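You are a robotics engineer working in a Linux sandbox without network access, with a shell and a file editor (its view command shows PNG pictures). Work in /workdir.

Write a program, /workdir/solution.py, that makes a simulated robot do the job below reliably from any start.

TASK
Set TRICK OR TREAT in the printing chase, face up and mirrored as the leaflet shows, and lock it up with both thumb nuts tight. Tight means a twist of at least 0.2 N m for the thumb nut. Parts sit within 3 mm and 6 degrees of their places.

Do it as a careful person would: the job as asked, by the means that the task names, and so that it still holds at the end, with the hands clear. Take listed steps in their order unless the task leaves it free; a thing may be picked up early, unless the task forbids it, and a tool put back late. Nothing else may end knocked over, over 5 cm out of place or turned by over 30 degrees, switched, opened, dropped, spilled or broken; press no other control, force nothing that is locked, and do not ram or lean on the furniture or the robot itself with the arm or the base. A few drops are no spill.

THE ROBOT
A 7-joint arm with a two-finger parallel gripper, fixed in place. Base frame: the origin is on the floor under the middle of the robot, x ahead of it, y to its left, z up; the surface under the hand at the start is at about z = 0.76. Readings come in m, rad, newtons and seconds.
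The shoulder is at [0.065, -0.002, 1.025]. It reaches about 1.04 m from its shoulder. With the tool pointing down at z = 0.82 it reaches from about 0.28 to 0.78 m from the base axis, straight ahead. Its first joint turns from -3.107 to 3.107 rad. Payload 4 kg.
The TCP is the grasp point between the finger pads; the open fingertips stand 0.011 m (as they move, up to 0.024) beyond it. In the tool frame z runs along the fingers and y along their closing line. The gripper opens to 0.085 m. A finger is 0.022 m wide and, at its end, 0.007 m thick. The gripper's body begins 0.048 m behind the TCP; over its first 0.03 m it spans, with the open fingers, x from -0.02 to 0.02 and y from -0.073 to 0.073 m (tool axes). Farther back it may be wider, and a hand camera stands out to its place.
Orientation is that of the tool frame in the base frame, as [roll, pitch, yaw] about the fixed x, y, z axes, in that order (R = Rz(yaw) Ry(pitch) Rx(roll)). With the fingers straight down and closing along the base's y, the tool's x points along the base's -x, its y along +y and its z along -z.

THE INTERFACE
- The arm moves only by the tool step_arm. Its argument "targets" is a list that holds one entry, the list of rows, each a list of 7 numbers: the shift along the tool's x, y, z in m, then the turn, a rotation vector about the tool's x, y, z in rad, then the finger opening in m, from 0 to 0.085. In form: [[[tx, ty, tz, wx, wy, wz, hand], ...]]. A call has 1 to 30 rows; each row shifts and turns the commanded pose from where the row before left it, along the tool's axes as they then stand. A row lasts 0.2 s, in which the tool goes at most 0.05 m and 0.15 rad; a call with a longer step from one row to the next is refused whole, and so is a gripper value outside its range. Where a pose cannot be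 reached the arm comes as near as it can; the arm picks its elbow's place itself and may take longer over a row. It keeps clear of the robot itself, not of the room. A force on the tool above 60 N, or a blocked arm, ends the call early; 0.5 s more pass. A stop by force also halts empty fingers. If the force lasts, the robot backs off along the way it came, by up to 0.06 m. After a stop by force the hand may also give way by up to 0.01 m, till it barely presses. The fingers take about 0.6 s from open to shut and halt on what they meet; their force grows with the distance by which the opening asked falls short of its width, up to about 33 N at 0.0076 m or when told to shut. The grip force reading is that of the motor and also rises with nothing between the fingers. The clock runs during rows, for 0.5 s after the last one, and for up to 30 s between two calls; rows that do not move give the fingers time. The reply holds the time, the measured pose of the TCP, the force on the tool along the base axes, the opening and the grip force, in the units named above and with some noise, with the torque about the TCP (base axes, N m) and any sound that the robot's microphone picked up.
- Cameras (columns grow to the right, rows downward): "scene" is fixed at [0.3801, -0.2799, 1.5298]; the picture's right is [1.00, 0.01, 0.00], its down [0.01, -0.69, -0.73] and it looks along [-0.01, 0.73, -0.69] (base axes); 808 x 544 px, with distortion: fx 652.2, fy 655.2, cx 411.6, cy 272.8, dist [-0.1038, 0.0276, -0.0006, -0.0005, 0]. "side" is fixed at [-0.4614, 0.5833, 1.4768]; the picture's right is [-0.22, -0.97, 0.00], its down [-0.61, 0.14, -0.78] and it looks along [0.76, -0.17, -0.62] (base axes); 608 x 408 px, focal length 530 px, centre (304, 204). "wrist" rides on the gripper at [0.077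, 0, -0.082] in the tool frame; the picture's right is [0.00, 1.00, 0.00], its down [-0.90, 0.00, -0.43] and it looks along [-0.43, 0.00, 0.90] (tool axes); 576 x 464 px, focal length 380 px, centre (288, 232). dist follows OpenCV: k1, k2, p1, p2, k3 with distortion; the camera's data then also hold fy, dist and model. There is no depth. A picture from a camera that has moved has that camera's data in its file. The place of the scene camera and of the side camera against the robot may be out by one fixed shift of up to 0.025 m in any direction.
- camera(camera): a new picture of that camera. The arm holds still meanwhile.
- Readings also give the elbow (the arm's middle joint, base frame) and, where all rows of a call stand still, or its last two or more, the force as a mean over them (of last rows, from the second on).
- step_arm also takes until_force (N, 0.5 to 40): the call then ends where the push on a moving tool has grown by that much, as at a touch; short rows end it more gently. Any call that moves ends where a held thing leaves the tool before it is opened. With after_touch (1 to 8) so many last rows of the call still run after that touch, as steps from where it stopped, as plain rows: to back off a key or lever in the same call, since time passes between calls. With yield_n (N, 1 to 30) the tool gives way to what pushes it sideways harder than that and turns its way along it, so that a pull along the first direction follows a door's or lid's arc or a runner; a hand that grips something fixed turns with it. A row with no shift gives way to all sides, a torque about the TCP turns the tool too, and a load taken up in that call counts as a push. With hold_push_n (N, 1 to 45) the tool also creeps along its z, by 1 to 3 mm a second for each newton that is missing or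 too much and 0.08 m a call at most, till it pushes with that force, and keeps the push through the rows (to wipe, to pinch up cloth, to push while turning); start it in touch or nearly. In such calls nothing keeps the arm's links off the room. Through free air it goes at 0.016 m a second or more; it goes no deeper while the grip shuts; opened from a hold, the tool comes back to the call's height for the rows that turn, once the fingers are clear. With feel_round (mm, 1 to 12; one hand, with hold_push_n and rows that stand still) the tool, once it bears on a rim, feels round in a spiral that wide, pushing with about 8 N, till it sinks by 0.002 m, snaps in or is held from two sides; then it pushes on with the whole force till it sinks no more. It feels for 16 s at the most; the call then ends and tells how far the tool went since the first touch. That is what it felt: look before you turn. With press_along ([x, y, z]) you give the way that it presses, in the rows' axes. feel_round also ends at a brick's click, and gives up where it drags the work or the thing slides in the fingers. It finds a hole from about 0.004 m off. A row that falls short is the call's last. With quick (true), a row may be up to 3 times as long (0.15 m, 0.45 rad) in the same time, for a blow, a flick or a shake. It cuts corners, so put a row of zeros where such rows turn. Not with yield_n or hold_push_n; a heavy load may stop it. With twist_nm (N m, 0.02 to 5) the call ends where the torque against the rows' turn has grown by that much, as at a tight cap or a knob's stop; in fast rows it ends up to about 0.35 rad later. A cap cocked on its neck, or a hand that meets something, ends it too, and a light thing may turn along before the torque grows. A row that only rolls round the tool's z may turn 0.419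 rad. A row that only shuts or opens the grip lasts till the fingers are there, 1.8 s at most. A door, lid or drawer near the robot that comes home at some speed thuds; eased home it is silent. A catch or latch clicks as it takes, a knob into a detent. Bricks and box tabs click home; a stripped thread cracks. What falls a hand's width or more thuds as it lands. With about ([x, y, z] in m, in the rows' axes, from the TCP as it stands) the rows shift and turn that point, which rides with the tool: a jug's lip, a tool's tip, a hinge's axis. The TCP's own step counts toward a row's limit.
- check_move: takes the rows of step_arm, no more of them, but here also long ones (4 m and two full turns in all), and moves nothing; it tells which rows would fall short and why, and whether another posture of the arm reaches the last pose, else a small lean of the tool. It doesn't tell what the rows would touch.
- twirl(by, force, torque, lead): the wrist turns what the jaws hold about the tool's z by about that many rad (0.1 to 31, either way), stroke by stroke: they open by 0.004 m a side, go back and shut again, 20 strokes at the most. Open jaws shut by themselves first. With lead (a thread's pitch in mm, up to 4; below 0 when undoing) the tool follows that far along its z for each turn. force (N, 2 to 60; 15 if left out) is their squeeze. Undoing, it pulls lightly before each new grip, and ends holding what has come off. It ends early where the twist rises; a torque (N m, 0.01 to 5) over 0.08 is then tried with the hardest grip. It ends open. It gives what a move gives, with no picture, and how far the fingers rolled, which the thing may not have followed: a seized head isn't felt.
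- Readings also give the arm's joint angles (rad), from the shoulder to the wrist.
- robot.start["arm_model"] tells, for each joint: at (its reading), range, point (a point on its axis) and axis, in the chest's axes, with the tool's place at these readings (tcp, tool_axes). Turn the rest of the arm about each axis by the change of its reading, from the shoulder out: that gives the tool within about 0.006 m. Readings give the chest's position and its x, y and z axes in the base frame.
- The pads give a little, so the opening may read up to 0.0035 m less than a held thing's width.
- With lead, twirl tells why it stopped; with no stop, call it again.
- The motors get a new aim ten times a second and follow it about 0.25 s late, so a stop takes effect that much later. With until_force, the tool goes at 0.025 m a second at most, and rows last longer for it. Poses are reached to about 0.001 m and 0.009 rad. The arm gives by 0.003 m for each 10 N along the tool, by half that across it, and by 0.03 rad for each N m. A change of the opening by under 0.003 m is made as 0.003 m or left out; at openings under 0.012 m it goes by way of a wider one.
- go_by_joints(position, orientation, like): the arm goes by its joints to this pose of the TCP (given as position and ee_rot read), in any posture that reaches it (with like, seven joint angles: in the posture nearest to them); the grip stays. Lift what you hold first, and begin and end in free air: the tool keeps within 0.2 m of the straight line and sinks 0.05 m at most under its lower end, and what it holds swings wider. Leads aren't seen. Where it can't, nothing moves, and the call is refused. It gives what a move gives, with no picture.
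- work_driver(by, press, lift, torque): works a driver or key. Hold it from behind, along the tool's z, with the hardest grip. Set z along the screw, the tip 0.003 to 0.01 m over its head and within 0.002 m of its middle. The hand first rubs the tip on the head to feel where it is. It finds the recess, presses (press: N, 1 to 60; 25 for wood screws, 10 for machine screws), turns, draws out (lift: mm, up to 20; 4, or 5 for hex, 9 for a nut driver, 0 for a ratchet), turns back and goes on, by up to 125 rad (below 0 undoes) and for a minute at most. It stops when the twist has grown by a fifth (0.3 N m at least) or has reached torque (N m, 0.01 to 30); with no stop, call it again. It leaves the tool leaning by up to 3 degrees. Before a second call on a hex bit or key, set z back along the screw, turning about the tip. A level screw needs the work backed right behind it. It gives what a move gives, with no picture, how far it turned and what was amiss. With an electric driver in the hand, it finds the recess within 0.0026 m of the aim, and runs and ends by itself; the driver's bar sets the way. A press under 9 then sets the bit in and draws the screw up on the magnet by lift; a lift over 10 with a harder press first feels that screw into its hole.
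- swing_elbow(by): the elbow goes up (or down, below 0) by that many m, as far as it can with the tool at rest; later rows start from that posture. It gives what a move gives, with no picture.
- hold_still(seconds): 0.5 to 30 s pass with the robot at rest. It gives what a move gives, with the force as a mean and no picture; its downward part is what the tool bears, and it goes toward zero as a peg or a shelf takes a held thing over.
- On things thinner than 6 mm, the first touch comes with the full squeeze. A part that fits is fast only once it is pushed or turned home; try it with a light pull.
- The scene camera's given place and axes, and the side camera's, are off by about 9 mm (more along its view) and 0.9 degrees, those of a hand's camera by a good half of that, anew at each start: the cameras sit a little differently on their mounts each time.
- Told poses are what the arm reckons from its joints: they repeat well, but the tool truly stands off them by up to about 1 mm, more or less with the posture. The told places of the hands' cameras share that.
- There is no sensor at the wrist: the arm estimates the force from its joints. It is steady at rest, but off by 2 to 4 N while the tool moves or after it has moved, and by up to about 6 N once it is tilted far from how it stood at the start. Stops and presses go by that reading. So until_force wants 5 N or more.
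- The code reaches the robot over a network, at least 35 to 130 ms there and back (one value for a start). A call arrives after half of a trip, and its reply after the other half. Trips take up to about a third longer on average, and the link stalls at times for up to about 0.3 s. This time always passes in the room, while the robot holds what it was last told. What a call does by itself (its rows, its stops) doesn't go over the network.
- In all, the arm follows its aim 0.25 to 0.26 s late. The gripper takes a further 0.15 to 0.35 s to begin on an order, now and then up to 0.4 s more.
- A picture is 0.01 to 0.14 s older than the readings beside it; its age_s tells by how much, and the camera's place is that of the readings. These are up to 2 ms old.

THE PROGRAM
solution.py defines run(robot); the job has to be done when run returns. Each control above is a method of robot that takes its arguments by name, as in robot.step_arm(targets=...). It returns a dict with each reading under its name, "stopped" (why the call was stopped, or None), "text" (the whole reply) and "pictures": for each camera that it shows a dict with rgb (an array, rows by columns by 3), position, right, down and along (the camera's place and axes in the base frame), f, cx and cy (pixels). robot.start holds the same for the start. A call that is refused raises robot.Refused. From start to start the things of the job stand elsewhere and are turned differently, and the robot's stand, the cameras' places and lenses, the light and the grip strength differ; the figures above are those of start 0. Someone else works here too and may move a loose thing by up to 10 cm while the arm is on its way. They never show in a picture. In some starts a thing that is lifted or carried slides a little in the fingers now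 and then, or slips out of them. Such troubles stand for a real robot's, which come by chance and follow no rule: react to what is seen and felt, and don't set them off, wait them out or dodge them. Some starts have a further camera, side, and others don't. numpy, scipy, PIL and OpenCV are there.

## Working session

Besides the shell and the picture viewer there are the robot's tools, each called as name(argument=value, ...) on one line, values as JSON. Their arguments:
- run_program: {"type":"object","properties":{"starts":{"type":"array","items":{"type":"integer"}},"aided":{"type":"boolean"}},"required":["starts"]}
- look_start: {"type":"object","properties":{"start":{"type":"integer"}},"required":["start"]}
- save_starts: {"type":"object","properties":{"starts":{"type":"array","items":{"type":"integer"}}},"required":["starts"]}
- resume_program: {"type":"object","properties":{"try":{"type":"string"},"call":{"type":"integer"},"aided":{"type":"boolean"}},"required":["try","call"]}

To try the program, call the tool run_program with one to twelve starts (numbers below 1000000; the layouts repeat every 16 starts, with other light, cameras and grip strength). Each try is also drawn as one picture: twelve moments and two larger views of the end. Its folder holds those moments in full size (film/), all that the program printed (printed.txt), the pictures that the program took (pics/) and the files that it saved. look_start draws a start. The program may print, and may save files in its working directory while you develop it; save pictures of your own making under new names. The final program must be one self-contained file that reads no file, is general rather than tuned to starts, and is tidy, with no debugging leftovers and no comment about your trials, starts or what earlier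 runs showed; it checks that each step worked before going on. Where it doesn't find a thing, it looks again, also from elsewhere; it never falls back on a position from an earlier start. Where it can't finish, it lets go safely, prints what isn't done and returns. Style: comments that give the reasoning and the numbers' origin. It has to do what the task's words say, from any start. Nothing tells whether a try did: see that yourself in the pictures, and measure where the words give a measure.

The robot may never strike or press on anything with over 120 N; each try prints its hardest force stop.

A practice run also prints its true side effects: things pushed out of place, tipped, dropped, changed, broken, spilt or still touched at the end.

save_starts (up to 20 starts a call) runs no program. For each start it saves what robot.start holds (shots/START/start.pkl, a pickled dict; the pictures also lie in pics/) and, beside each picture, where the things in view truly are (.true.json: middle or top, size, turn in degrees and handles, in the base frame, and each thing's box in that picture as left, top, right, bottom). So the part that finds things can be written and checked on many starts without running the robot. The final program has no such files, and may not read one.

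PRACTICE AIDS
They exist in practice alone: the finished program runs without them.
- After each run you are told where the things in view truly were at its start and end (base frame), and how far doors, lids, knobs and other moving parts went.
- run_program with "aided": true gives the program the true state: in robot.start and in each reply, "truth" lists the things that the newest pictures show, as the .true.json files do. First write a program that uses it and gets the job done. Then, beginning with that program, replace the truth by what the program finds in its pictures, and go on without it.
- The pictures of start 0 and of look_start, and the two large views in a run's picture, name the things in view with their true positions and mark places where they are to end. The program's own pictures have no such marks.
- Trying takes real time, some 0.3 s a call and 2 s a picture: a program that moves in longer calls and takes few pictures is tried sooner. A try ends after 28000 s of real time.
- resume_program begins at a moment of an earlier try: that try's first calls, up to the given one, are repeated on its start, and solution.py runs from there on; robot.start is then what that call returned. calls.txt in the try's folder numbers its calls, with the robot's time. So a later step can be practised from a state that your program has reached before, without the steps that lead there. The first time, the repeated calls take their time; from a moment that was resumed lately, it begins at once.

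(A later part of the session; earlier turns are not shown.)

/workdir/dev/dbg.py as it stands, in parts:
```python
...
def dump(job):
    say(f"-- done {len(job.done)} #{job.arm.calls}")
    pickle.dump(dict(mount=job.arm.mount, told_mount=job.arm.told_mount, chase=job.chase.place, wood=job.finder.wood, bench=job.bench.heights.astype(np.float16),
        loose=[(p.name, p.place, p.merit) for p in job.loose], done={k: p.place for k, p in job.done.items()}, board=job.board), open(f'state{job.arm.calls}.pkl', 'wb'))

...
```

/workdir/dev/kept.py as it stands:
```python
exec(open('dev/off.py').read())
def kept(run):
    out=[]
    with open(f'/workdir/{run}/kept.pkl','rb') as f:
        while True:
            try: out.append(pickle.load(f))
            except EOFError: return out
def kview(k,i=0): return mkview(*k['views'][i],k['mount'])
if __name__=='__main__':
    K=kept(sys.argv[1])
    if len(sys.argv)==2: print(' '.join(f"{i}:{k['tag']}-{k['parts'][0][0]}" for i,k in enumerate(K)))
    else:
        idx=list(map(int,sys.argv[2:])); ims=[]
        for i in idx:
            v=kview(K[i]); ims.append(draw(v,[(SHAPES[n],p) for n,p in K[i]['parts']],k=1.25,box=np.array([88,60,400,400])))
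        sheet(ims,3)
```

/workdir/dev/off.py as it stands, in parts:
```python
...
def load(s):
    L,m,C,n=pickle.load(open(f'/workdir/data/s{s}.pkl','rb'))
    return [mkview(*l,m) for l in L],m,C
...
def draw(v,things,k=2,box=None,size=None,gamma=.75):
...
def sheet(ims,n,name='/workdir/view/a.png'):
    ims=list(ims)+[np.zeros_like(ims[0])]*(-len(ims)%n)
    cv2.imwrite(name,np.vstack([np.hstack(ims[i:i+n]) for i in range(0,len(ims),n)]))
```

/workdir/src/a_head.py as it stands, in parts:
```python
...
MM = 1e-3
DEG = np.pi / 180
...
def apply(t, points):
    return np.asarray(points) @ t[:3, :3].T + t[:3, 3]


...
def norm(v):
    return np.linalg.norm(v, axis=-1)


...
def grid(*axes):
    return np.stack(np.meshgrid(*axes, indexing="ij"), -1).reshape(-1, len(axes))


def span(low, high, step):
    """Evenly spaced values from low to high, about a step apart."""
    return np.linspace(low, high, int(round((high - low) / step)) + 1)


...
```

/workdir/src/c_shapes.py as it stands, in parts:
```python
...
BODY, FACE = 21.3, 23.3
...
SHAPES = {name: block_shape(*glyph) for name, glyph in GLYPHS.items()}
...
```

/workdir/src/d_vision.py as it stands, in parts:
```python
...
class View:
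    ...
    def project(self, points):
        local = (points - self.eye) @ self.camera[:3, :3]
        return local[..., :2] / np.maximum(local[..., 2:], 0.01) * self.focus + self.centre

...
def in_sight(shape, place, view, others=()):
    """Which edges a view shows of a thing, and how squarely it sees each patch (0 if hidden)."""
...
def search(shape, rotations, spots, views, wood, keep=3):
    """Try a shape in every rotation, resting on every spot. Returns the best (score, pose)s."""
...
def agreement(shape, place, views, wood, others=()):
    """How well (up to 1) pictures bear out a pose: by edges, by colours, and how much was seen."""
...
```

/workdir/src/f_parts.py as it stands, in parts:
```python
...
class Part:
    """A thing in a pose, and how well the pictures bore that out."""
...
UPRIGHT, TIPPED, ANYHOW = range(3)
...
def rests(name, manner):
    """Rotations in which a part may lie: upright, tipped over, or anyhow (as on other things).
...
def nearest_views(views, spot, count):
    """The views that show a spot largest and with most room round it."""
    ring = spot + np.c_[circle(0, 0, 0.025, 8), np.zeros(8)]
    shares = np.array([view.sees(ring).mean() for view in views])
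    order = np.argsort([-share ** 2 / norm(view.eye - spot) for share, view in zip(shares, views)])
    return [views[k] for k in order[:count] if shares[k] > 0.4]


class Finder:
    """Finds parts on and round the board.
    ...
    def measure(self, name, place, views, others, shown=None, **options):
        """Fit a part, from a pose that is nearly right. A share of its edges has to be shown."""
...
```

run_program(starts=[62,23,8,17,46,54,57,58,60,61,50,31], aided=true)

```text
start 62: the program ran to its end; ended at 1459 s after 746 calls; force stops 0; side effects: ty sort12 on the floor; picture: runs/032_start62/film.png
truly, at the start (base frame, m): spacing bar middle [0.628, 0.204, 0.772], turned 17.0 degrees; spacing bar middle [0.425, 0.301, 0.773], turned -40.0 degrees; wood letter block middle [0.37, 0.366, 0.778], turned 66.0 degrees; wood letter block middle [0.12, 0.75, 0.778], turned -77.0 degrees; wood letter block middle [0.404, 0.658, 0.775], turned -49.0 degrees; wood letter block middle [0.533, 0.375, 0.778], turned 10.0 degrees; wood letter block middle [0.224, 0.844, 0.774], turned -154.0 degrees; pumpkin block middle [0.621, 0.357, 0.778], turned -70.0 degrees; wood letter block middle [0.171, 0.665, 0.778], turned -96.0 degrees; wood letter block middle [0.686, 0.349, 0.778], turned -20.0 degrees; bat block middle [0.246, 0.539, 0.778], turned 156.0 degrees; wood letter block middle [0.286, 0.735, 0.778], turned -5.0 degrees; wood letter block middle [0.562, 0.512, 0.773], turned -146.0 degrees; wood letter block middle [0.713, 0.268, 0.772], turned 75.0 degrees; wood letter block middle [0.109, 0.648, 0.778], turned 67.0 degrees; wood letter block middle [0.438, 0.405, 0.778], turned 151.0 degrees
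truly, at the end (base frame, m): spacing bar middle [0.628, 0.204, 0.772], turned 18.0 degrees; spacing bar middle [0.425, 0.301, 0.773], turned -40.0 degrees; wood letter block middle [0.466, 0.606, 0.774], turned -88.0 degrees; wood letter block middle [0.648, 0.436, 0.769], turned -26.0 degrees; wood letter block middle [0.171, 0.209, 0.012], turned -139.0 degrees; wood letter block middle [0.533, 0.375, 0.778], turned 10.0 degrees; wood letter block middle [0.36, 0.5, 0.786], turned -135.0 degrees; pumpkin block middle [0.2, 0.604, 0.778], turned -148.0 degrees; wood letter block middle [0.513, 0.331, 0.778], turned 170.0 degrees; wood letter block middle [0.29, 0.699, 0.778], turned -32.0 degrees; bat block middle [0.135, 0.629, 0.778], turned -59.0 degrees; wood letter block middle [0.421, 0.399, 0.778], turned -177.0 degrees; wood letter block middle [0.562, 0.512, 0.773], turned -146.0 degrees; wood letter block middle [0.713, 0.268, 0.772], turned 75.0 degrees; wood letter block middle [0.247, 0.781, 0.777], turned -102.0 degrees; wood letter block middle [0.586, 0.418, 0.776], turned 179.0 degrees

start 23: the program ran to its end; ended at 1445 s after 734 calls; force stops 0; side effects: ty sort02 on the floor; picture: runs/032_start23/film.png
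truly, at the start (base frame, m): spacing bar middle [0.722, 0.2, 0.767], turned -45.0 degrees; spacing bar middle [0.521, 0.062, 0.773], turned 140.0 degrees; wood letter block middle [0.234, 0.443, 0.772], turned -68.0 degrees; wood letter block middle [0.26, 0.345, 0.778], turned -172.0 degrees; wood letter block middle [0.341, 0.529, 0.772], turned -93.0 degrees; wood letter block middle [0.694, -0.096, 0.778], turned -157.0 degrees; wood letter block middle [0.38, 0.272, 0.778], turned -145.0 degrees; pumpkin block middle [0.665, 0.256, 0.775], turned -2.0 degrees; wood letter block middle [0.434, 0.464, 0.778], turned -169.0 degrees; wood letter block middle [0.767, -0.074, 0.778], turned 143.0 degrees; bat block middle [0.458, 0.116, 0.777], turned -59.0 degrees; wood letter block middle [0.348, 0.342, 0.778], turned 161.0 degrees; wood letter block middle [0.412, 0.397, 0.778], turned 28.0 degrees; wood letter block middle [0.689, 0.067, 0.778], turned 136.0 degrees; wood letter block middle [0.402, 0.198, 0.778], turned 111.0 degrees; wood letter block middle [0.803, 0.125, 0.772], turned -135.0 degrees
truly, at the end (base frame, m): spacing bar middle [0.722, 0.2, 0.767], turned -45.0 degrees; spacing bar middle [0.521, 0.062, 0.773], turned 140.0 degrees; wood letter block middle [0.554, 0.386, 0.775], turned 59.0 degrees; wood letter block middle [0.57, 0.199, 0.788], turned -101.0 degrees; wood letter block middle [0.62, 0.125, 0.78], turned 135.0 degrees; wood letter block middle [0.84, 0.046, 0.777], turned -107.0 degrees; wood letter block middle [0.439, 0.184, 0.776], turned -179.0 degrees; pumpkin block middle [0.616, -0.003, 0.778], turned -27.0 degrees; wood letter block middle [0.434, 0.464, 0.778], turned -169.0 degrees; wood letter block middle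 [0.767, -0.074, 0.778], turned 143.0 degrees; bat block middle [0.465, 0.285, 0.778], turned -19.0 degrees; wood letter block middle [0.448, 0.425, 0.778], turned 17.0 degrees; wood letter block middle [0.721, 0.051, 0.778], turned 60.0 degrees; wood letter block middle [0.689, 0.067, 0.778], turned 136.0 degrees; wood letter block middle [0.063, 0.361, 0.011], turned -18.0 degrees; wood letter block middle [0.363, 0.332, 0.776], turned 35.0 degrees

start 8: the program ran to its end; ended at 1476 s after 774 calls; force stops 0; side effects: ty sort14 on the floor; picture: runs/032_start8/film.png
truly, at the start (base frame, m): spacing bar middle [0.58, -0.15, 0.773], turned -90.0 degrees; spacing bar middle [0.656, -0.197, 0.773], turned -151.0 degrees; wood letter block middle [0.703, 0.322, 0.775], turned -126.0 degrees; wood letter block middle [0.52, 0.318, 0.778], turned 3.0 degrees; wood letter block middle [0.703, 0.451, 0.772], turned 20.0 degrees; wood letter block middle [0.577, -0.058, 0.778], turned 67.0 degrees; wood letter block middle [0.702, 0.143, 0.775], turned -94.0 degrees; pumpkin block middle [0.684, -0.129, 0.778], turned -82.0 degrees; wood letter block middle [0.571, 0.328, 0.778], turned 74.0 degrees; wood letter block middle [0.562, -0.238, 0.778], turned -143.0 degrees; bat block middle [0.697, 0.065, 0.776], turned -100.0 degrees; wood letter block middle [0.622, 0.379, 0.778], turned -42.0 degrees; wood letter block middle [0.474, 0.307, 0.778], turned 118.0 degrees; wood letter block middle [0.462, -0.151, 0.778], turned -160.0 degrees; wood letter block middle [0.609, 0.541, 0.772], turned -35.0 degrees; wood letter block middle [0.544, -0.116, 0.778], turned -26.0 degrees
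truly, at the end (base frame, m): spacing bar middle [0.58, -0.15, 0.773], turned -90.0 degrees; spacing bar middle [0.656, -0.197, 0.773], turned -151.0 degrees; wood letter block middle [0.519, 0.594, 0.012], turned 153.0 degrees; wood letter block middle [0.524, 0.284, 0.778], turned -133.0 degrees; wood letter block middle [0.591, 0.091, 0.788], turned 55.0 degrees; wood letter block middle [0.577, -0.058, 0.778], turned 67.0 degrees; wood letter block middle [0.467, -0.095, 0.778], turned -126.0 degrees; pumpkin block middle [0.593, 0.391, 0.778], turned 100.0 degrees; wood letter block middle [0.617, 0.306, 0.777], turned -33.0 degrees; wood letter block middle [0.562, -0.238, 0.778], turned -143.0 degrees; bat block middle [0.454, 0.248, 0.78], turned -150.0 degrees; wood letter block middle [0.473, 0.359, 0.778], turned 29.0 degrees; wood letter block middle [0.474, 0.307, 0.778], turned 118.0 degrees; wood letter block middle [0.479, 0.047, 0.778], turned -86.0 degrees; wood letter block middle [0.685, 0.322, 0.778], turned 86.0 degrees; wood letter block middle [0.654, 0.422, 0.778], turned -59.0 degrees

start 17: the program ran to its end; ended at 1354 s after 715 calls; force stops 0; side effects: ty sort14 on the floor; picture: runs/032_start17/film.png
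truly, at the start (base frame, m): spacing bar middle [0.443, 0.328, 0.773], turned 27.0 degrees; spacing bar middle [0.523, 0.2, 0.773], turned 143.0 degrees; wood letter block middle [0.221, 0.551, 0.778], turned 58.0 degrees; wood letter block middle [0.325, 0.734, 0.776], turned -78.0 degrees; wood letter block middle [0.372, 0.351, 0.778], turned -117.0 degrees; wood letter block middle [0.524, 0.377, 0.778], turned 153.0 degrees; wood letter block middle [0.478, 0.436, 0.778], turned 95.0 degrees; pumpkin block middle [0.638, 0.37, 0.778], turned 98.0 degrees; wood letter block middle [0.158, 0.687, 0.778], turned 42.0 degrees; wood letter block middle [0.297, 0.61, 0.778], turned -65.0 degrees; bat block middle [0.463, 0.589, 0.777], turned -22.0 degrees; wood letter block middle [0.266, 0.48, 0.778], turned 40.0 degrees; wood letter block middle [0.257, 0.716, 0.778], turned -19.0 degrees; wood letter block middle [0.717, 0.23, 0.772], turned -90.0 degrees; wood letter block middle [0.157, 0.821, 0.772], turned -56.0 degrees; wood letter block middle [0.393, 0.637, 0.778], turned -52.0 degrees
truly, at the end (base frame, m): spacing bar middle [0.443, 0.328, 0.773], turned 27.0 degrees; spacing bar middle [0.523, 0.2, 0.773], turned 143.0 degrees; wood letter block middle [-0.585, 0.661, 0.012], turned -42.0 degrees; wood letter block middle [0.304, 0.405, 0.773], turned -125.0 degrees; wood letter block middle [0.514, 0.295, 0.773], turned 44.0 degrees; wood letter block middle [0.421, 0.496, 0.788], turned -106.0 degrees; wood letter block middle [0.293, 0.586, 0.778], turned 129.0 degrees; pumpkin block middle [0.554, 0.355, 0.778], turned -157.0 degrees; wood letter block middle [0.587, 0.3, 0.778], turned -123.0 degrees; wood letter block middle [0.219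, 0.589, 0.778], turned 42.0 degrees; bat block middle [0.216, 0.71, 0.781], turned -127.0 degrees; wood letter block middle [0.216, 0.654, 0.776], turned 171.0 degrees; wood letter block middle [0.257, 0.716, 0.778], turned -19.0 degrees; wood letter block middle [0.518, 0.562, 0.768], turned -88.0 degrees; wood letter block middle [0.157, 0.821, 0.772], turned -56.0 degrees; wood letter block middle [0.393, 0.637, 0.778], turned -52.0 degrees

start 46: the program ran to its end; ended at 1505 s after 751 calls; force stops 0; side effects: none; picture: runs/032_start46/film.png
truly, at the start (base frame, m): spacing bar middle [0.628, 0.204, 0.772], turned 17.0 degrees; spacing bar middle [0.425, 0.301, 0.773], turned -40.0 degrees; wood letter block middle [0.37, 0.366, 0.778], turned 66.0 degrees; wood letter block middle [0.12, 0.75, 0.778], turned -77.0 degrees; wood letter block middle [0.404, 0.658, 0.775], turned -49.0 degrees; wood letter block middle [0.533, 0.375, 0.778], turned 10.0 degrees; wood letter block middle [0.224, 0.844, 0.774], turned -154.0 degrees; pumpkin block middle [0.621, 0.357, 0.778], turned -70.0 degrees; wood letter block middle [0.171, 0.665, 0.778], turned -96.0 degrees; wood letter block middle [0.686, 0.349, 0.778], turned -20.0 degrees; bat block middle [0.246, 0.539, 0.778], turned 156.0 degrees; wood letter block middle [0.286, 0.735, 0.778], turned -5.0 degrees; wood letter block middle [0.562, 0.512, 0.773], turned -146.0 degrees; wood letter block middle [0.713, 0.268, 0.772], turned 75.0 degrees; wood letter block middle [0.109, 0.648, 0.778], turned 67.0 degrees; wood letter block middle [0.438, 0.405, 0.778], turned 151.0 degrees
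truly, at the end (base frame, m): spacing bar middle [0.628, 0.204, 0.772], turned 18.0 degrees; spacing bar middle [0.425, 0.301, 0.773], turned -40.0 degrees; wood letter block middle [0.223, 0.739, 0.778], turned -162.0 degrees; wood letter block middle [0.112, 0.619, 0.775], turned -150.0 degrees; wood letter block middle [0.405, 0.508, 0.788], turned 107.0 degrees; wood letter block middle [0.533, 0.375, 0.778], turned 10.0 degrees; wood letter block middle [0.224, 0.844, 0.774], turned -154.0 degrees; pumpkin block middle [0.486, 0.385, 0.778], turned -109.0 degrees; wood letter block middle [0.202, 0.603, 0.781], turned -166.0 degrees; wood letter block middle [0.686, 0.349, 0.778], turned -20.0 degrees; bat block middle [0.695, 0.44, 0.776], turned 77.0 degrees; wood letter block middle [0.342, 0.631, 0.778], turned -89.0 degrees; wood letter block middle [0.53, 0.266, 0.776], turned -130.0 degrees; wood letter block middle [0.302, 0.77, 0.768], turned 152.0 degrees; wood letter block middle [0.245, 0.483, 0.778], turned 15.0 degrees; wood letter block middle [0.277, 0.813, 0.77], turned -172.0 degrees

start 54: the program ran to its end; ended at 1470 s after 735 calls; force stops 0; side effects: none; picture: runs/032_start54/film.png
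truly, at the start (base frame, m): spacing bar middle [0.498, 0.201, 0.773], turned 48.0 degrees; spacing bar middle [0.591, 0.41, 0.772], turned 34.0 degrees; wood letter block middle [0.178, 0.646, 0.778], turned 176.0 degrees; wood letter block middle [0.15, 0.567, 0.778], turned -149.0 degrees; wood letter block middle [0.296, 0.632, 0.778], turned -40.0 degrees; wood letter block middle [0.476, 0.252, 0.778], turned -46.0 degrees; wood letter block middle [0.01, 0.666, 0.778], turned -170.0 degrees; pumpkin block middle [0.367, 0.303, 0.778], turned 165.0 degrees; wood letter block middle [0.23, 0.588, 0.778], turned 49.0 degrees; wood letter block middle [0.216, 0.429, 0.777], turned 99.0 degrees; bat block middle [0.412, 0.578, 0.776], turned 23.0 degrees; wood letter block middle [0.036, 0.779, 0.77], turned -51.0 degrees; wood letter block middle [0.22, 0.696, 0.778], turned -32.0 degrees; wood letter block middle [0.655, 0.33, 0.776], turned -95.0 degrees; wood letter block middle [0.131, 0.661, 0.778], turned -52.0 degrees; wood letter block middle [0.467, 0.401, 0.778], turned 122.0 degrees
truly, at the end (base frame, m): spacing bar middle [0.498, 0.201, 0.773], turned 48.0 degrees; spacing bar middle [0.591, 0.41, 0.772], turned 34.0 degrees; wood letter block middle [0.178, 0.646, 0.778], turned 176.0 degrees; wood letter block middle [0.16, 0.497, 0.778], turned 99.0 degrees; wood letter block middle [0.296, 0.632, 0.778], turned -40.0 degrees; wood letter block middle [0.476, 0.252, 0.778], turned -46.0 degrees; wood letter block middle [0.214, 0.769, 0.776], turned -170.0 degrees; pumpkin block middle [0.299, 0.361, 0.778], turned -23.0 degrees; wood letter block middle [0.487, 0.509, 0.775], turned -17.0 degrees; wood letter block middle [0.202, 0.432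, 0.775], turned 67.0 degrees; bat block middle [0.29, 0.522, 0.788], turned 40.0 degrees; wood letter block middle [0.036, 0.779, 0.77], turned -51.0 degrees; wood letter block middle [0.092, 0.634, 0.778], turned 2.0 degrees; wood letter block middle [0.417, 0.28, 0.781], turned 150.0 degrees; wood letter block middle [0.03, 0.623, 0.778], turned 94.0 degrees; wood letter block middle [0.522, 0.315, 0.778], turned -92.0 degrees

start 57: the program ran to its end; ended at 1335 s after 710 calls; force stops 0; side effects: ty sort14 on the floor; ty sort11 on the floor; picture: runs/032_start57/film.png
truly, at the start (base frame, m): spacing bar middle [0.655, 0.248, 0.773], turned -155.0 degrees; spacing bar middle [0.642, 0.362, 0.772], turned -161.0 degrees; wood letter block middle [0.044, 0.68, 0.778], turned 133.0 degrees; wood letter block middle [0.392, 0.617, 0.769], turned -156.0 degrees; wood letter block middle [0.147, 0.611, 0.778], turned -140.0 degrees; wood letter block middle [0.477, 0.319, 0.778], turned 94.0 degrees; wood letter block middle [0.187, 0.722, 0.778], turned -177.0 degrees; pumpkin block middle [0.554, 0.219, 0.778], turned -160.0 degrees; wood letter block middle [0.258, 0.73, 0.776], turned 153.0 degrees; wood letter block middle [0.539, 0.459, 0.775], turned -169.0 degrees; bat block middle [0.162, 0.829, 0.772], turned 76.0 degrees; wood letter block middle [0.239, 0.413, 0.778], turned 107.0 degrees; wood letter block middle [0.476, 0.487, 0.778], turned -139.0 degrees; wood letter block middle [0.575, 0.115, 0.772], turned 63.0 degrees; wood letter block middle [0.169, 0.547, 0.778], turned -150.0 degrees; wood letter block middle [0.482, 0.207, 0.778], turned 62.0 degrees
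truly, at the end (base frame, m): spacing bar middle [0.655, 0.248, 0.773], turned -155.0 degrees; spacing bar middle [0.642, 0.362, 0.772], turned -161.0 degrees; wood letter block middle [-0.011, 0.249, 0.012], turned 52.0 degrees; wood letter block middle [0.51, 0.403, 0.775], turned -29.0 degrees; wood letter block middle [0.406, 0.347, 0.778], turned -176.0 degrees; wood letter block middle [0.237, 0.4, 0.012], turned -56.0 degrees; wood letter block middle [0.187, 0.722, 0.778], turned -177.0 degrees; pumpkin block middle [0.28, 0.735, 0.772], turned 47.0 degrees; wood letter block middle [0.521, 0.269, 0.778], turned 109.0 degrees; wood letter block middle [0.238, 0.538, 0.778], turned -83.0 degrees; bat block middle [0.162, 0.829, 0.772], turned 76.0 degrees; wood letter block middle [0.097, 0.561, 0.778], turned -85.0 degrees; wood letter block middle [0.338, 0.318, 0.778], turned 138.0 degrees; wood letter block middle [0.283, 0.377, 0.778], turned -152.0 degrees; wood letter block middle [0.458, 0.256, 0.777], turned -58.0 degrees; wood letter block middle [0.482, 0.207, 0.778], turned 62.0 degrees

start 58: the program ran to its end; ended at 1306 s after 720 calls; force stops 0; side effects: ty sort11 on the floor; ty sort05 on the floor; ty sort03 on the floor; picture: runs/032_start58/film.png
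truly, at the start (base frame, m): spacing bar middle [0.391, 0.31, 0.773], turned 28.0 degrees; spacing bar middle [0.532, 0.352, 0.773], turned -58.0 degrees; wood letter block middle [0.265, 0.376, 0.776], turned 125.0 degrees; wood letter block middle [0.203, 0.566, 0.778], turned 11.0 degrees; wood letter block middle [0.215, 0.677, 0.778], turned 113.0 degrees; wood letter block middle [0.635, 0.366, 0.772], turned -170.0 degrees; wood letter block middle [0.424, 0.593, 0.77], turned -134.0 degrees; pumpkin block middle [0.596, 0.214, 0.772], turned 42.0 degrees; wood letter block middle [0.042, 0.804, 0.772], turned -10.0 degrees; wood letter block middle [0.496, 0.436, 0.778], turned -68.0 degrees; bat block middle [0.229, 0.756, 0.776], turned -84.0 degrees; wood letter block middle [0.187, 0.467, 0.778], turned 113.0 degrees; wood letter block middle [0.098, 0.648, 0.778], turned -104.0 degrees; wood letter block middle [0.506, 0.312, 0.778], turned -110.0 degrees; wood letter block middle [0.043, 0.634, 0.778], turned 126.0 degrees; wood letter block middle [0.456, 0.211, 0.778], turned 56.0 degrees
truly, at the end (base frame, m): spacing bar middle [0.391, 0.31, 0.773], turned 28.0 degrees; spacing bar middle [0.532, 0.352, 0.773], turned -59.0 degrees; wood letter block middle [0.233, 0.732, 0.781], turned -170.0 degrees; wood letter block middle [0.203, 0.566, 0.778], turned 11.0 degrees; wood letter block middle [0.239, 0.677, 0.778], turned -32.0 degrees; wood letter block middle [-1.02, 0.422, 0.011], turned -13.0 degrees; wood letter block middle [0.149, 0.656, 0.778], turned 127.0 degrees; pumpkin block middle [0.596, 0.214, 0.772], turned 42.0 degrees; wood letter block middle [0.423, 0.416, 0.778], turned 139.0 degrees; wood letter block middle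 [0.506, 0.479, 0.776], turned -153.0 degrees; bat block middle [0.145, 0.578, 0.778], turned -61.0 degrees; wood letter block middle [0.777, -0.21, 0.01], turned -61.0 degrees; wood letter block middle [0.098, 0.648, 0.778], turned -104.0 degrees; wood letter block middle [-0.273, -0.33, 0.015], turned 57.0 degrees; wood letter block middle [0.014, 0.624, 0.775], turned 151.0 degrees; wood letter block middle [0.351, 0.619, 0.776], turned 3.0 degrees

start 60: the program ran to its end; ended at 1268 s after 659 calls; force stops 0; side effects: ty sort05 on the floor; picture: runs/032_start60/film.png
truly, at the start (base frame, m): spacing bar middle [0.467, -0.056, 0.773], turned -63.0 degrees; spacing bar middle [0.597, -0.121, 0.773], turned 48.0 degrees; wood letter block middle [0.652, 0.263, 0.775], turned 74.0 degrees; wood letter block middle [0.452, 0.399, 0.778], turned -131.0 degrees; wood letter block middle [0.478, 0.339, 0.778], turned -93.0 degrees; wood letter block middle [0.584, 0.041, 0.778], turned 75.0 degrees; wood letter block middle [0.51, 0.294, 0.778], turned 22.0 degrees; pumpkin block middle [0.45, 0.068, 0.778], turned -167.0 degrees; wood letter block middle [0.405, 0.502, 0.777], turned -76.0 degrees; wood letter block middle [0.628, -0.244, 0.772], turned -90.0 degrees; bat block middle [0.656, 0.391, 0.775], turned -83.0 degrees; wood letter block middle [0.626, 0.501, 0.778], turned -100.0 degrees; wood letter block middle [0.541, 0.41, 0.778], turned -155.0 degrees; wood letter block middle [0.412, -0.151, 0.778], turned -142.0 degrees; wood letter block middle [0.553, 0.586, 0.772], turned 93.0 degrees; wood letter block middle [0.663, -0.042, 0.77], turned 167.0 degrees
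truly, at the end (base frame, m): spacing bar middle [0.467, -0.056, 0.773], turned -63.0 degrees; spacing bar middle [0.597, -0.121, 0.773], turned 48.0 degrees; wood letter block middle [0.53, 0.196, 0.788], turned -175.0 degrees; wood letter block middle [0.53, 0.12, 0.788], turned -97.0 degrees; wood letter block middle [0.462, 0.286, 0.778], turned -141.0 degrees; wood letter block middle [0.584, 0.041, 0.778], turned 75.0 degrees; wood letter block middle [0.595, 0.298, 0.778], turned -133.0 degrees; pumpkin block middle [0.456, 0.051, 0.778], turned 129.0 degrees; wood letter block middle [0.413, -0.075, 0.778], turned -73.0 degrees; wood letter block middle [0.628, -0.244, 0.772], turned -90.0 degrees; bat block middle [0.625, 0.459, 0.778], turned -133.0 degrees; wood letter block middle [0.275, 0.671, 0.01], turned -43.0 degrees; wood letter block middle [0.541, 0.41, 0.778], turned -155.0 degrees; wood letter block middle [0.526, 0.051, 0.778], turned -168.0 degrees; wood letter block middle [0.58, -0.04, 0.777], turned 120.0 degrees; wood letter block middle [0.659, 0.391, 0.773], turned 47.0 degrees

start 61: the program ran to its end; ended at 1295 s after 685 calls; force stops 0; side effects: ty sort14 on the floor; ty sort11 on the floor; ty sort04 on the floor; picture: runs/032_start61/film.png
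truly, at the start (base frame, m): spacing bar middle [0.588, 0.146, 0.772], turned 122.0 degrees; spacing bar middle [0.685, 0.271, 0.773], turned -9.0 degrees; wood letter block middle [0.261, 0.555, 0.778], turned 95.0 degrees; wood letter block middle [0.466, 0.494, 0.778], turned 72.0 degrees; wood letter block middle [0.309, 0.663, 0.778], turned 37.0 degrees; wood letter block middle [0.515, 0.45, 0.778], turned -43.0 degrees; wood letter block middle [0.455, 0.558, 0.77], turned 49.0 degrees; pumpkin block middle [0.482, 0.348, 0.778], turned -3.0 degrees; wood letter block middle [0.148, 0.587, 0.778], turned -12.0 degrees; wood letter block middle [0.441, 0.276, 0.778], turned 27.0 degrees; bat block middle [0.309, 0.6, 0.778], turned -45.0 degrees; wood letter block middle [0.156, 0.831, 0.772], turned -176.0 degrees; wood letter block middle [0.212, 0.446, 0.778], turned -120.0 degrees; wood letter block middle [0.581, 0.415, 0.772], turned -108.0 degrees; wood letter block middle [0.073, 0.602, 0.778], turned 8.0 degrees; wood letter block middle [0.412, 0.571, 0.776], turned 143.0 degrees
truly, at the end (base frame, m): spacing bar middle [0.588, 0.146, 0.772], turned 122.0 degrees; spacing bar middle [0.685, 0.271, 0.773], turned -9.0 degrees; wood letter block middle [-0.811, 0.352, 0.015], turned 176.0 degrees; wood letter block middle [0.595, 0.331, 0.781], turned -171.0 degrees; wood letter block middle [0.309, 0.663, 0.778], turned 37.0 degrees; wood letter block middle [-0.025, 0.761, 0.012], turned -89.0 degrees; wood letter block middle [0.431, 0.343, 0.776], turned 65.0 degrees; pumpkin block middle [0.459, 0.212, 0.778], turned -91.0 degrees; wood letter block middle [0.226, 0.508, 0.781], turned -163.0 degrees; wood letter block middle [0.441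, 0.276, 0.778], turned 27.0 degrees; bat block middle [0.195, 0.607, 0.778], turned -23.0 degrees; wood letter block middle [0.274, 0.552, 0.778], turned -134.0 degrees; wood letter block middle [0.308, 0.08, 0.012], turned -113.0 degrees; wood letter block middle [0.154, 0.53, 0.774], turned 17.0 degrees; wood letter block middle [0.441, 0.412, 0.778], turned -133.0 degrees; wood letter block middle [0.412, 0.571, 0.776], turned 143.0 degrees

start 50: the program ran to its end; ended at 1319 s after 710 calls; force stops 0; side effects: ty sort04 on the floor; ty sort02 on the floor; picture: runs/032_start50/film.png
truly, at the start (base frame, m): spacing bar middle [0.667, 0.318, 0.772], turned 158.0 degrees; spacing bar middle [0.485, 0.224, 0.773], turned 135.0 degrees; wood letter block middle [0.267, 0.48, 0.778], turned 16.0 degrees; wood letter block middle [0.109, 0.659, 0.778], turned 147.0 degrees; wood letter block middle [0.208, 0.461, 0.778], turned 180.0 degrees; wood letter block middle [0.542, 0.247, 0.778], turned -69.0 degrees; wood letter block middle [0.443, 0.527, 0.778], turned 167.0 degrees; pumpkin block middle [0.272, 0.366, 0.775], turned -142.0 degrees; wood letter block middle [0.044, 0.665, 0.772], turned -53.0 degrees; wood letter block middle [0.673, 0.185, 0.776], turned 22.0 degrees; bat block middle [0.274, 0.591, 0.778], turned -103.0 degrees; wood letter block middle [0.069, 0.711, 0.772], turned 149.0 degrees; wood letter block middle [0.27, 0.662, 0.778], turned -126.0 degrees; wood letter block middle [0.423, 0.295, 0.778], turned 107.0 degrees; wood letter block middle [0.282, 0.719, 0.772], turned -64.0 degrees; wood letter block middle [0.377, 0.591, 0.778], turned 102.0 degrees
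truly, at the end (base frame, m): spacing bar middle [0.667, 0.318, 0.772], turned 158.0 degrees; spacing bar middle [0.485, 0.224, 0.773], turned 135.0 degrees; wood letter block middle [0.267, 0.48, 0.778], turned 16.0 degrees; wood letter block middle [0.109, 0.659, 0.778], turned 147.0 degrees; wood letter block middle [0.261, 0.615, 0.773], turned -38.0 degrees; wood letter block middle [0.542, 0.247, 0.778], turned -69.0 degrees; wood letter block middle [0.364, 0.471, 0.786], turned 129.0 degrees; pumpkin block middle [0.436, 0.31, 0.778], turned 34.0 degrees; wood letter block middle [0.241, 0.559, 0.778], turned 157.0 degrees; wood letter block middle [0.612, 0.229, 0.778], turned 22.0 degrees; bat block middle [0.467, 0.382, 0.778], turned -125.0 degrees; wood letter block middle [0.09, 0.737, 0.772], turned -48.0 degrees; wood letter block middle [-0.111, 0.257, 0.015], turned -17.0 degrees; wood letter block middle [0.363, 0.592, 0.774], turned 79.0 degrees; wood letter block middle [0.41, 0.547, 0.011], turned 137.0 degrees; wood letter block middle [0.567, 0.349, 0.778], turned -30.0 degrees

start 31: the program ran to its end; ended at 1433 s after 739 calls; force stops 0; side effects: none; picture: runs/032_start31/film.png
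truly, at the start (base frame, m): spacing bar middle [0.72, 0.187, 0.773], turned 119.0 degrees; spacing bar middle [0.686, 0.298, 0.773], turned 36.0 degrees; wood letter block middle [0.388, 0.597, 0.776], turned 112.0 degrees; wood letter block middle [0.331, 0.564, 0.778], turned -53.0 degrees; wood letter block middle [0.45, 0.237, 0.778], turned -38.0 degrees; wood letter block middle [0.567, 0.404, 0.778], turned 94.0 degrees; wood letter block middle [0.532, 0.457, 0.775], turned -30.0 degrees; pumpkin block middle [0.438, 0.55, 0.776], turned 63.0 degrees; wood letter block middle [0.251, 0.7, 0.778], turned 117.0 degrees; wood letter block middle [0.744, 0.242, 0.776], turned 3.0 degrees; bat block middle [0.306, 0.603, 0.778], turned -122.0 degrees; wood letter block middle [0.266, 0.448, 0.778], turned -15.0 degrees; wood letter block middle [0.189, 0.517, 0.778], turned 43.0 degrees; wood letter block middle [0.54, 0.328, 0.778], turned 179.0 degrees; wood letter block middle [0.474, 0.512, 0.776], turned -53.0 degrees; wood letter block middle [0.304, 0.338, 0.776], turned 128.0 degrees
truly, at the end (base frame, m): spacing bar middle [0.72, 0.187, 0.773], turned 119.0 degrees; spacing bar middle [0.686, 0.298, 0.773], turned 36.0 degrees; wood letter block middle [0.556, 0.108, 0.778], turned -152.0 degrees; wood letter block middle [0.331, 0.564, 0.778], turned -53.0 degrees; wood letter block middle [0.501, 0.253, 0.778], turned 125.0 degrees; wood letter block middle [0.485, 0.177, 0.778], turned -162.0 degrees; wood letter block middle [0.564, 0.404, 0.781], turned 90.0 degrees; pumpkin block middle [0.414, 0.551, 0.778], turned -148.0 degrees; wood letter block middle [0.363, 0.29, 0.778], turned -101.0 degrees; wood letter block middle [0.542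, 0.205, 0.778], turned 35.0 degrees; bat block middle [0.294, 0.636, 0.778], turned -119.0 degrees; wood letter block middle [0.266, 0.448, 0.778], turned -15.0 degrees; wood letter block middle [0.189, 0.517, 0.778], turned 43.0 degrees; wood letter block middle [0.557, 0.467, 0.777], turned 20.0 degrees; wood letter block middle [0.266, 0.51, 0.781], turned 90.0 degrees; wood letter block middle [0.47, 0.392, 0.786], turned 113.0 degrees
```

```bash
cd /workdir && export OMP_NUM_THREADS=1 OPENCV_FOR_THREADS_NUM=1; rm -f runs/031_*/kept.pkl.none; mkdir -p data/tip; cat > dev/x_samp.py <<'E'
import pickle,sys,glob,numpy as np
for path in sorted(glob.glob('/workdir/runs/032_*')):
    s=path.split('start')[1]; n=0; row=[]
    with open(path+'/kept.pkl','rb') as f:
        while True:
            try: k=pickle.load(f)
            except EOFError: break
            if k['tag']=='sample':
                pickle.dump(k,open(f'/workdir/data/tip/{s}_{n}.pkl','wb')); n+=1; t=k['truth']
                row.append(f"{k['name'][:3]}:{t['tilt']}/{round(1000*(t['foot_top_z'][1]-t['foot_top_z'][0]))}/{np.linalg.norm(np.array(t['centre'])[:2]-k['spot'][:2])*1000:.0f}"+('' if k['counts']==(4,7,4) else str(k['counts'])))
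    print(s,' '.join(row))
E
python3 dev/x_samp.py
```

```text
17 I:90/14/27 K:90/24/930(4, 7, 0) R:0/23/12 O:0/23/14 T:90/20/11 C:59/29/15 pum:0/23/14 T:0/23/15 R:0/23/9 E:90/16/39(4, 7, 3)
23 I:89/27/11 A:180/23/27 K:90/30/27(4, 7, 3) pum:0/23/28 R:90/22/575(4, 7, 2) bat:0/23/29 T:180/23/41 T:90/20/67 C:0/23/13 T:90/20/27
31 R:90/30/14 K:90/24/31 I:0/23/19 R:0/23/14 bat:0/23/6 R:0/23/21 T:90/20/36 E:139/38/67(4, 7, 3) pum:90/25/6 T:90/30/8
46 R:90/30/21 A:90/21/10 T:90/20/26(4, 7, 2) pum:0/23/9 I:0/23/16 T:0/23/7 bat:90/29/56(4, 7, 2) R:0/23/12 C:90/19/10 K:0/23/11(4, 7, 2) E:90/16/32(4, 7, 2)
50 T:0/23/8 E:90/16/21 T:90/20/40 pum:0/23/9 bat:0/23/11 O:0/23/6 I:90/14/22 R:0/23/15 A:90/30/413(4, 7, 0) R:90/22/243(4, 7, 0)
54 R:0/23/17 T:22/34/17(4, 7, 2) T:0/23/8 bat:0/23/13 O:17/32/4 E:90/30/10 R:15/30/20 pum:0/23/20 A:0/23/21 C:0/23/13
57 C:90/19/6 I:0/23/16 R:0/23/58(4, 7, 0) R:0/23/9 O:0/23/9 R:90/22/10 K:90/30/294(4, 7, 0) pum:90/25/36(4, 7, 2) T:0/23/14 E:0/23/18
58 E:90/30/896(4, 7, 0) T:90/20/594(4, 7, 0) O:20/32/24 R:90/22/1110(4, 7, 0) bat:0/23/21 T:180/23/16 T:90/20/22 I:0/23/10 K:90/30/7(4, 7, 2) R:17/33/10 R:0/23/10
60 bat:0/23/29 C:0/23/19 T:90/20/313(4, 7, 0) R:90/22/12 pum:0/23/9 T:0/23/13 I:0/23/13 R:0/23/10 T:71/26/21(4, 7, 3)
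61 R:0/23/11 K:90/30/1169(4, 7, 0) R:90/30/14 A:0/23/440(4, 7, 0) E:90/16/8 T:90/20/4 T:0/23/14 bat:0/23/15 pum:0/23/14 R:180/23/217(4, 7, 0)
62 R:90/22/10(4, 7, 2) C:90/19/38(4, 7, 3) T:99/26/9 T:90/20/10 T:0/23/17 O:0/23/10(4, 7, 3) R:0/23/23 pum:0/23/6 bat:0/23/15 I:0/23/291(4, 7, 0) K:18/29/16(4, 7, 2)
8 E:0/23/10 C:0/23/11 K:90/24/735(4, 7, 0) R:0/23/13 bat:81/40/5 T:0/23/13 T:0/23/8 T:0/23/12 pum:0/23/12 I:0/23/21 R:90/22/9
```

```bash
cd /workdir && export OMP_NUM_THREADS=1 OPENCV_FOR_THREADS_NUM=1; cat > dev/tip.py <<'E'
exec(open('dev/kept.py').read().split("if __name__")[0])
import os
IDS=sorted(os.path.basename(p)[:-4] for p in glob.glob('/workdir/data/tip/*.pkl'))
class S: pass
def sample_(i):
    k=pickle.load(open(f'/workdir/data/tip/{i}.pkl','rb')); s=S(); s.k=k; s.id=i
    V=[kview(k,j) for j in range(len(k['views']))]; a,b,c=k['counts']
    s.close,s.over,s.low=V[:a],V[a:a+b],V[a+b:]; s.known=[Part(*p) for p in k['known']]
    s.F=Finder.__new__(Finder); s.F.board,s.F.wood=k['board'],k['wood']; s.name,s.t,s.spot=k['name'],k['truth'],k['spot']
    s.c=np.array(s.t['centre']); s.gone=s.c[2]<0.7
    return s
LAB=pickle.load(open('/workdir/data/tip_labels.pkl','rb')) if os.path.exists('/workdir/data/tip_labels.pkl') else {}
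def tile(v,p,size=150,mark=True):
    h=0.03*v.focus/norm(v.eye-p.middle)
    return draw(v,[(p.shape,p.place)] if mark else [],k=size/(2*h),box=np.r_[v.project(p.middle)-h,2*h,2*h],gamma=1)[:size,:size]
def pmap(f,items):
    import multiprocessing as mp
    with mp.get_context('fork').Pool(2) as P: return P.map(f,items,chunksize=1)
E
cat > dev/t_lab.py <<'E'
exec(open('dev/tip.py').read())
def evid(p,V,wood,known):
    hid=[(o.shape,o.place) for o in known]; tot=0
    for v in V:
        e,f=in_sight(p.shape,p.place,v,hid)
        if e.sum()<5 or f.sum()<1: continue
        a,c,_=agreement(p.shape,p.place,[v],wood,hid); tot+=e.sum()*(a-.3)+f.sum()*(c-.8)
    return tot
def lab(i):
    s=sample_(i)
    if s.gone: return i,None
    sh=SHAPES[s.name]; R=np.vstack([rests(s.name,ANYHOW),rests(s.name,TIPPED),rests(s.name,UPRIGHT)])
    ext=np.ptp(R[:,2]@(sh.corners*[1,1,FACE/BODY]).T,axis=1)
    R=R[(abs(np.arccos(R[:,2,2].clip(-1,1))/DEG-s.t['tilt'])<10)&(abs(ext-np.diff(s.t['foot_top_z'])[0])<(.004 if s.t['tilt']%90 else .0008))]
    dz=s.F.board[2,3]-0.76
    spot=np.r_[s.c[:2],s.t['foot_top_z'][0]+dz]; off=span(-.005,.005,.001)
    V=nearest_views(s.low+s.close,s.c,6)+nearest_views(s.over,s.c,2)
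    G=search(sh,R,spot+grid(off,off,[0]),V,s.F.wood,keep=8)
    P=[s.F.measure(s.name,g[1],V,s.known,reaches=(5,4,3,2,1.5)) for g in G]
    P=[p for p in P if abs(p.lean/DEG-s.t['tilt'])<6] or P
    p=max(P,key=lambda p:evid(p,V,s.F.wood,s.known))
    c=apply(p.place,[0,0,FACE/2*MM])
    print(i,s.name,s.t['tilt'],round(p.lean/DEG),round(p.merit,2),((c-s.c)/MM).round(1),s.t['yaw'],round(np.arctan2(p.place[1,0],p.place[0,0])/DEG),round(np.arctan2(p.place[1,1],p.place[0,1])/DEG-90),flush=True) if s.t['tilt'] else 0
    return i,p.place
pickle.dump(dict(pmap(lab,IDS)),open('data/tip_labels.pkl','wb'))
E
time python3 dev/t_lab.py
```

```text
17_0 I 90 89 0.39 [ 0.3 -0.7 -0. ] 49.0 50 48
17_4 T 90 90 0.76 [-0.1  0.3  0.1] 177.0 -105 27
17_5 C 59 59 0.73 [ 0.3 -0.2  0.3] -125.0 -126 -125
17_9 E 90 89 0.71 [ 0.1 -0.   0.6] -88.0 -96 -88
23_0 I 89 90 0.74 [-0.3  0.8 -0.9] 135.0 134 -136
23_1 A 180 180 0.76 [ 0.9  0.5 -0.7] 60.0 60 -120
23_2 K 90 90 0.71 [ 0.3  0.3 -0.4] 59.0 59 -25
23_4 R 90 90 0.72 [ 0.5  0.9 -0.5] -105.0 14 -225
23_6 T 180 180 0.8 [ 0.8  0.2 -0.8] 17.0 17 -163
23_7 T 90 91 0.67 [ 0.1  0.6 -0.6] -16.0 81 -115
23_9 T 90 89 0.68 [ 0.3  0.3 -0.7] -179.0 -3 -4
31_0 R 90 90 0.65 [-0.4 -0.2 -0.6] 90.0 90 34
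31_1 K 90 90 0.58 [-0.3 -0.6 -0.5] -153.0 71 -260
31_6 T 90 91 0.5 [-0.3 -0.7 -0.8] 104.0 70 -149
31_7 E 139 140 0.79 [-0.5 -1.  -0.7] 13.0 -167 13
31_9 T 90 88 0.64 [-0.8 -0.7 -0.9] 90.0 89 89
31_8 pumpkin 90 91 0.71 [0.3 0.  0.1] -148.0 31 -157
46_0 R 90 90 0.71 [ 0.2  0.1 -0.3] -166.0 -166 -48
46_1 A 90 89 0.62 [0.6 0.3 0.1] -141.0 140 -229
46_10 E 90 90 0.82 [ 0.4  0.1 -0.1] 152.0 55 74
46_2 T 90 89 0.85 [0.5 0.3 0.3] -172.0 20 6
46_6 bat 90 90 0.88 [ 0.9  0.5 -0. ] 77.0 54 -262
46_8 C 90 89 0.78 [-0.6  0.4  0.1] -150.0 99 -260
50_1 E 90 89 0.72 [0.7 0.2 0.1] 77.0 -82 -51
50_2 T 90 90 0.71 [-0.3  0.  -0.3] 125.0 106 -258
50_6 I 90 88 0.65 [-0.3  0.1 -0.4] -42.0 175 -199
54_1 T 22 22 0.75 [-0.2 -0.1  0.2] -170.0 -170 -165
54_4 O 17 16 0.79 [ 0.1  0.1 -0.7] 67.0 67 66
54_5 E 90 90 0.71 [ 0.   0.5 -0.4] 150.0 151 -109
54_6 R 15 16 0.79 [ 0.1  0.3 -0.5] -17.0 -16 -16
57_0 C 90 90 0.64 [-0.2 -0.4 -0. ] -58.0 82 -248
57_5 R 90 89 0.64 [ 0.2 -1.2 -0.3] 138.0 131 -224
57_7 pumpkin 90 90 0.87 [ 0.  -0.6  0.3] 47.0 71 46
58_2 O 20 19 0.74 [ 0.2  1.1 -0.5] -153.0 -153 -151
58_5 T 180 180 0.78 [-0.1 -0.5 -0.9] 127.0 126 -54
58_6 T 90 90 0.79 [-0.5  0.3 -0.3] 3.0 -56 83
58_8 K 90 90 0.71 [-1.1  0.  -0.5] -170.0 -170 28
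58_9 R 17 16 0.76 [-0.7 -0.3  0.1] 151.0 151 -208
60_3 R 90 89 0.57 [-0.6 -1.4 -0.6] -104.0 -114 -91
60_8 T 71 73 0.63 [-0.6 -1.3 -0.2] 47.0 48 47
61_2 R 90 90 0.73 [ 0.4  0.6 -0.3] -163.0 -162 -115
61_4 E 90 90 0.64 [ 0.5 -0.7 -0.3] 21.0 84 -185
61_5 T 90 90 0.73 [-0.7  0.6 -0.3] 59.0 -9 18
62_0 R 90 92 0.61 [-0.9 -0.4  1.4] -79.0 -153 29
62_1 C 90 88 0.69 [-0.1  0.3  1.8] -26.0 -104 -119
62_10 K 18 18 0.58 [-0.4 -0.5  1.1] -88.0 -88 -88
62_2 T 99 98 0.7 [-0.6 -0.9 -0.1] -135.0 45 -164
62_3 T 90 88 0.5 [-1.1  0.5  0. ] 169.0 -71 -45
8_10 R 90 90 0.66 [-0.1 -0.3 -1. ] -33.0 -8 -226
8_4 bat 81 82 0.66 [ 0.5 -0.5 -1.5] -150.0 -150 -89
real	0m29.183s
user	0m55.824s
sys	0m0.490s
```

```bash
cd /workdir && export OMP_NUM_THREADS=1 OPENCV_FOR_THREADS_NUM=1; cat > dev/t_v.py <<'E'
import sys; args=sys.argv[1:]
exec(open('dev/tip.py').read())
ims=[]
for i in args:
    s=sample_(i); p=Part(s.name,LAB[i]); row=[tile(v,p) for v in s.close]; row+=[np.zeros_like(row[0])]*(4-len(row))+[tile(v,p) for v in s.low]
    ims+=[cv2.resize(r,(150,150)) for r in row]+[np.zeros((150,150,3),np.uint8)]*(8-len(row))
sheet(ims,8)
E
rm -f view/a.png; python3 dev/t_v.py 17_0 31_6 62_3 31_1 60_3 62_0 46_1 57_0
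```

```text
(no output)
```

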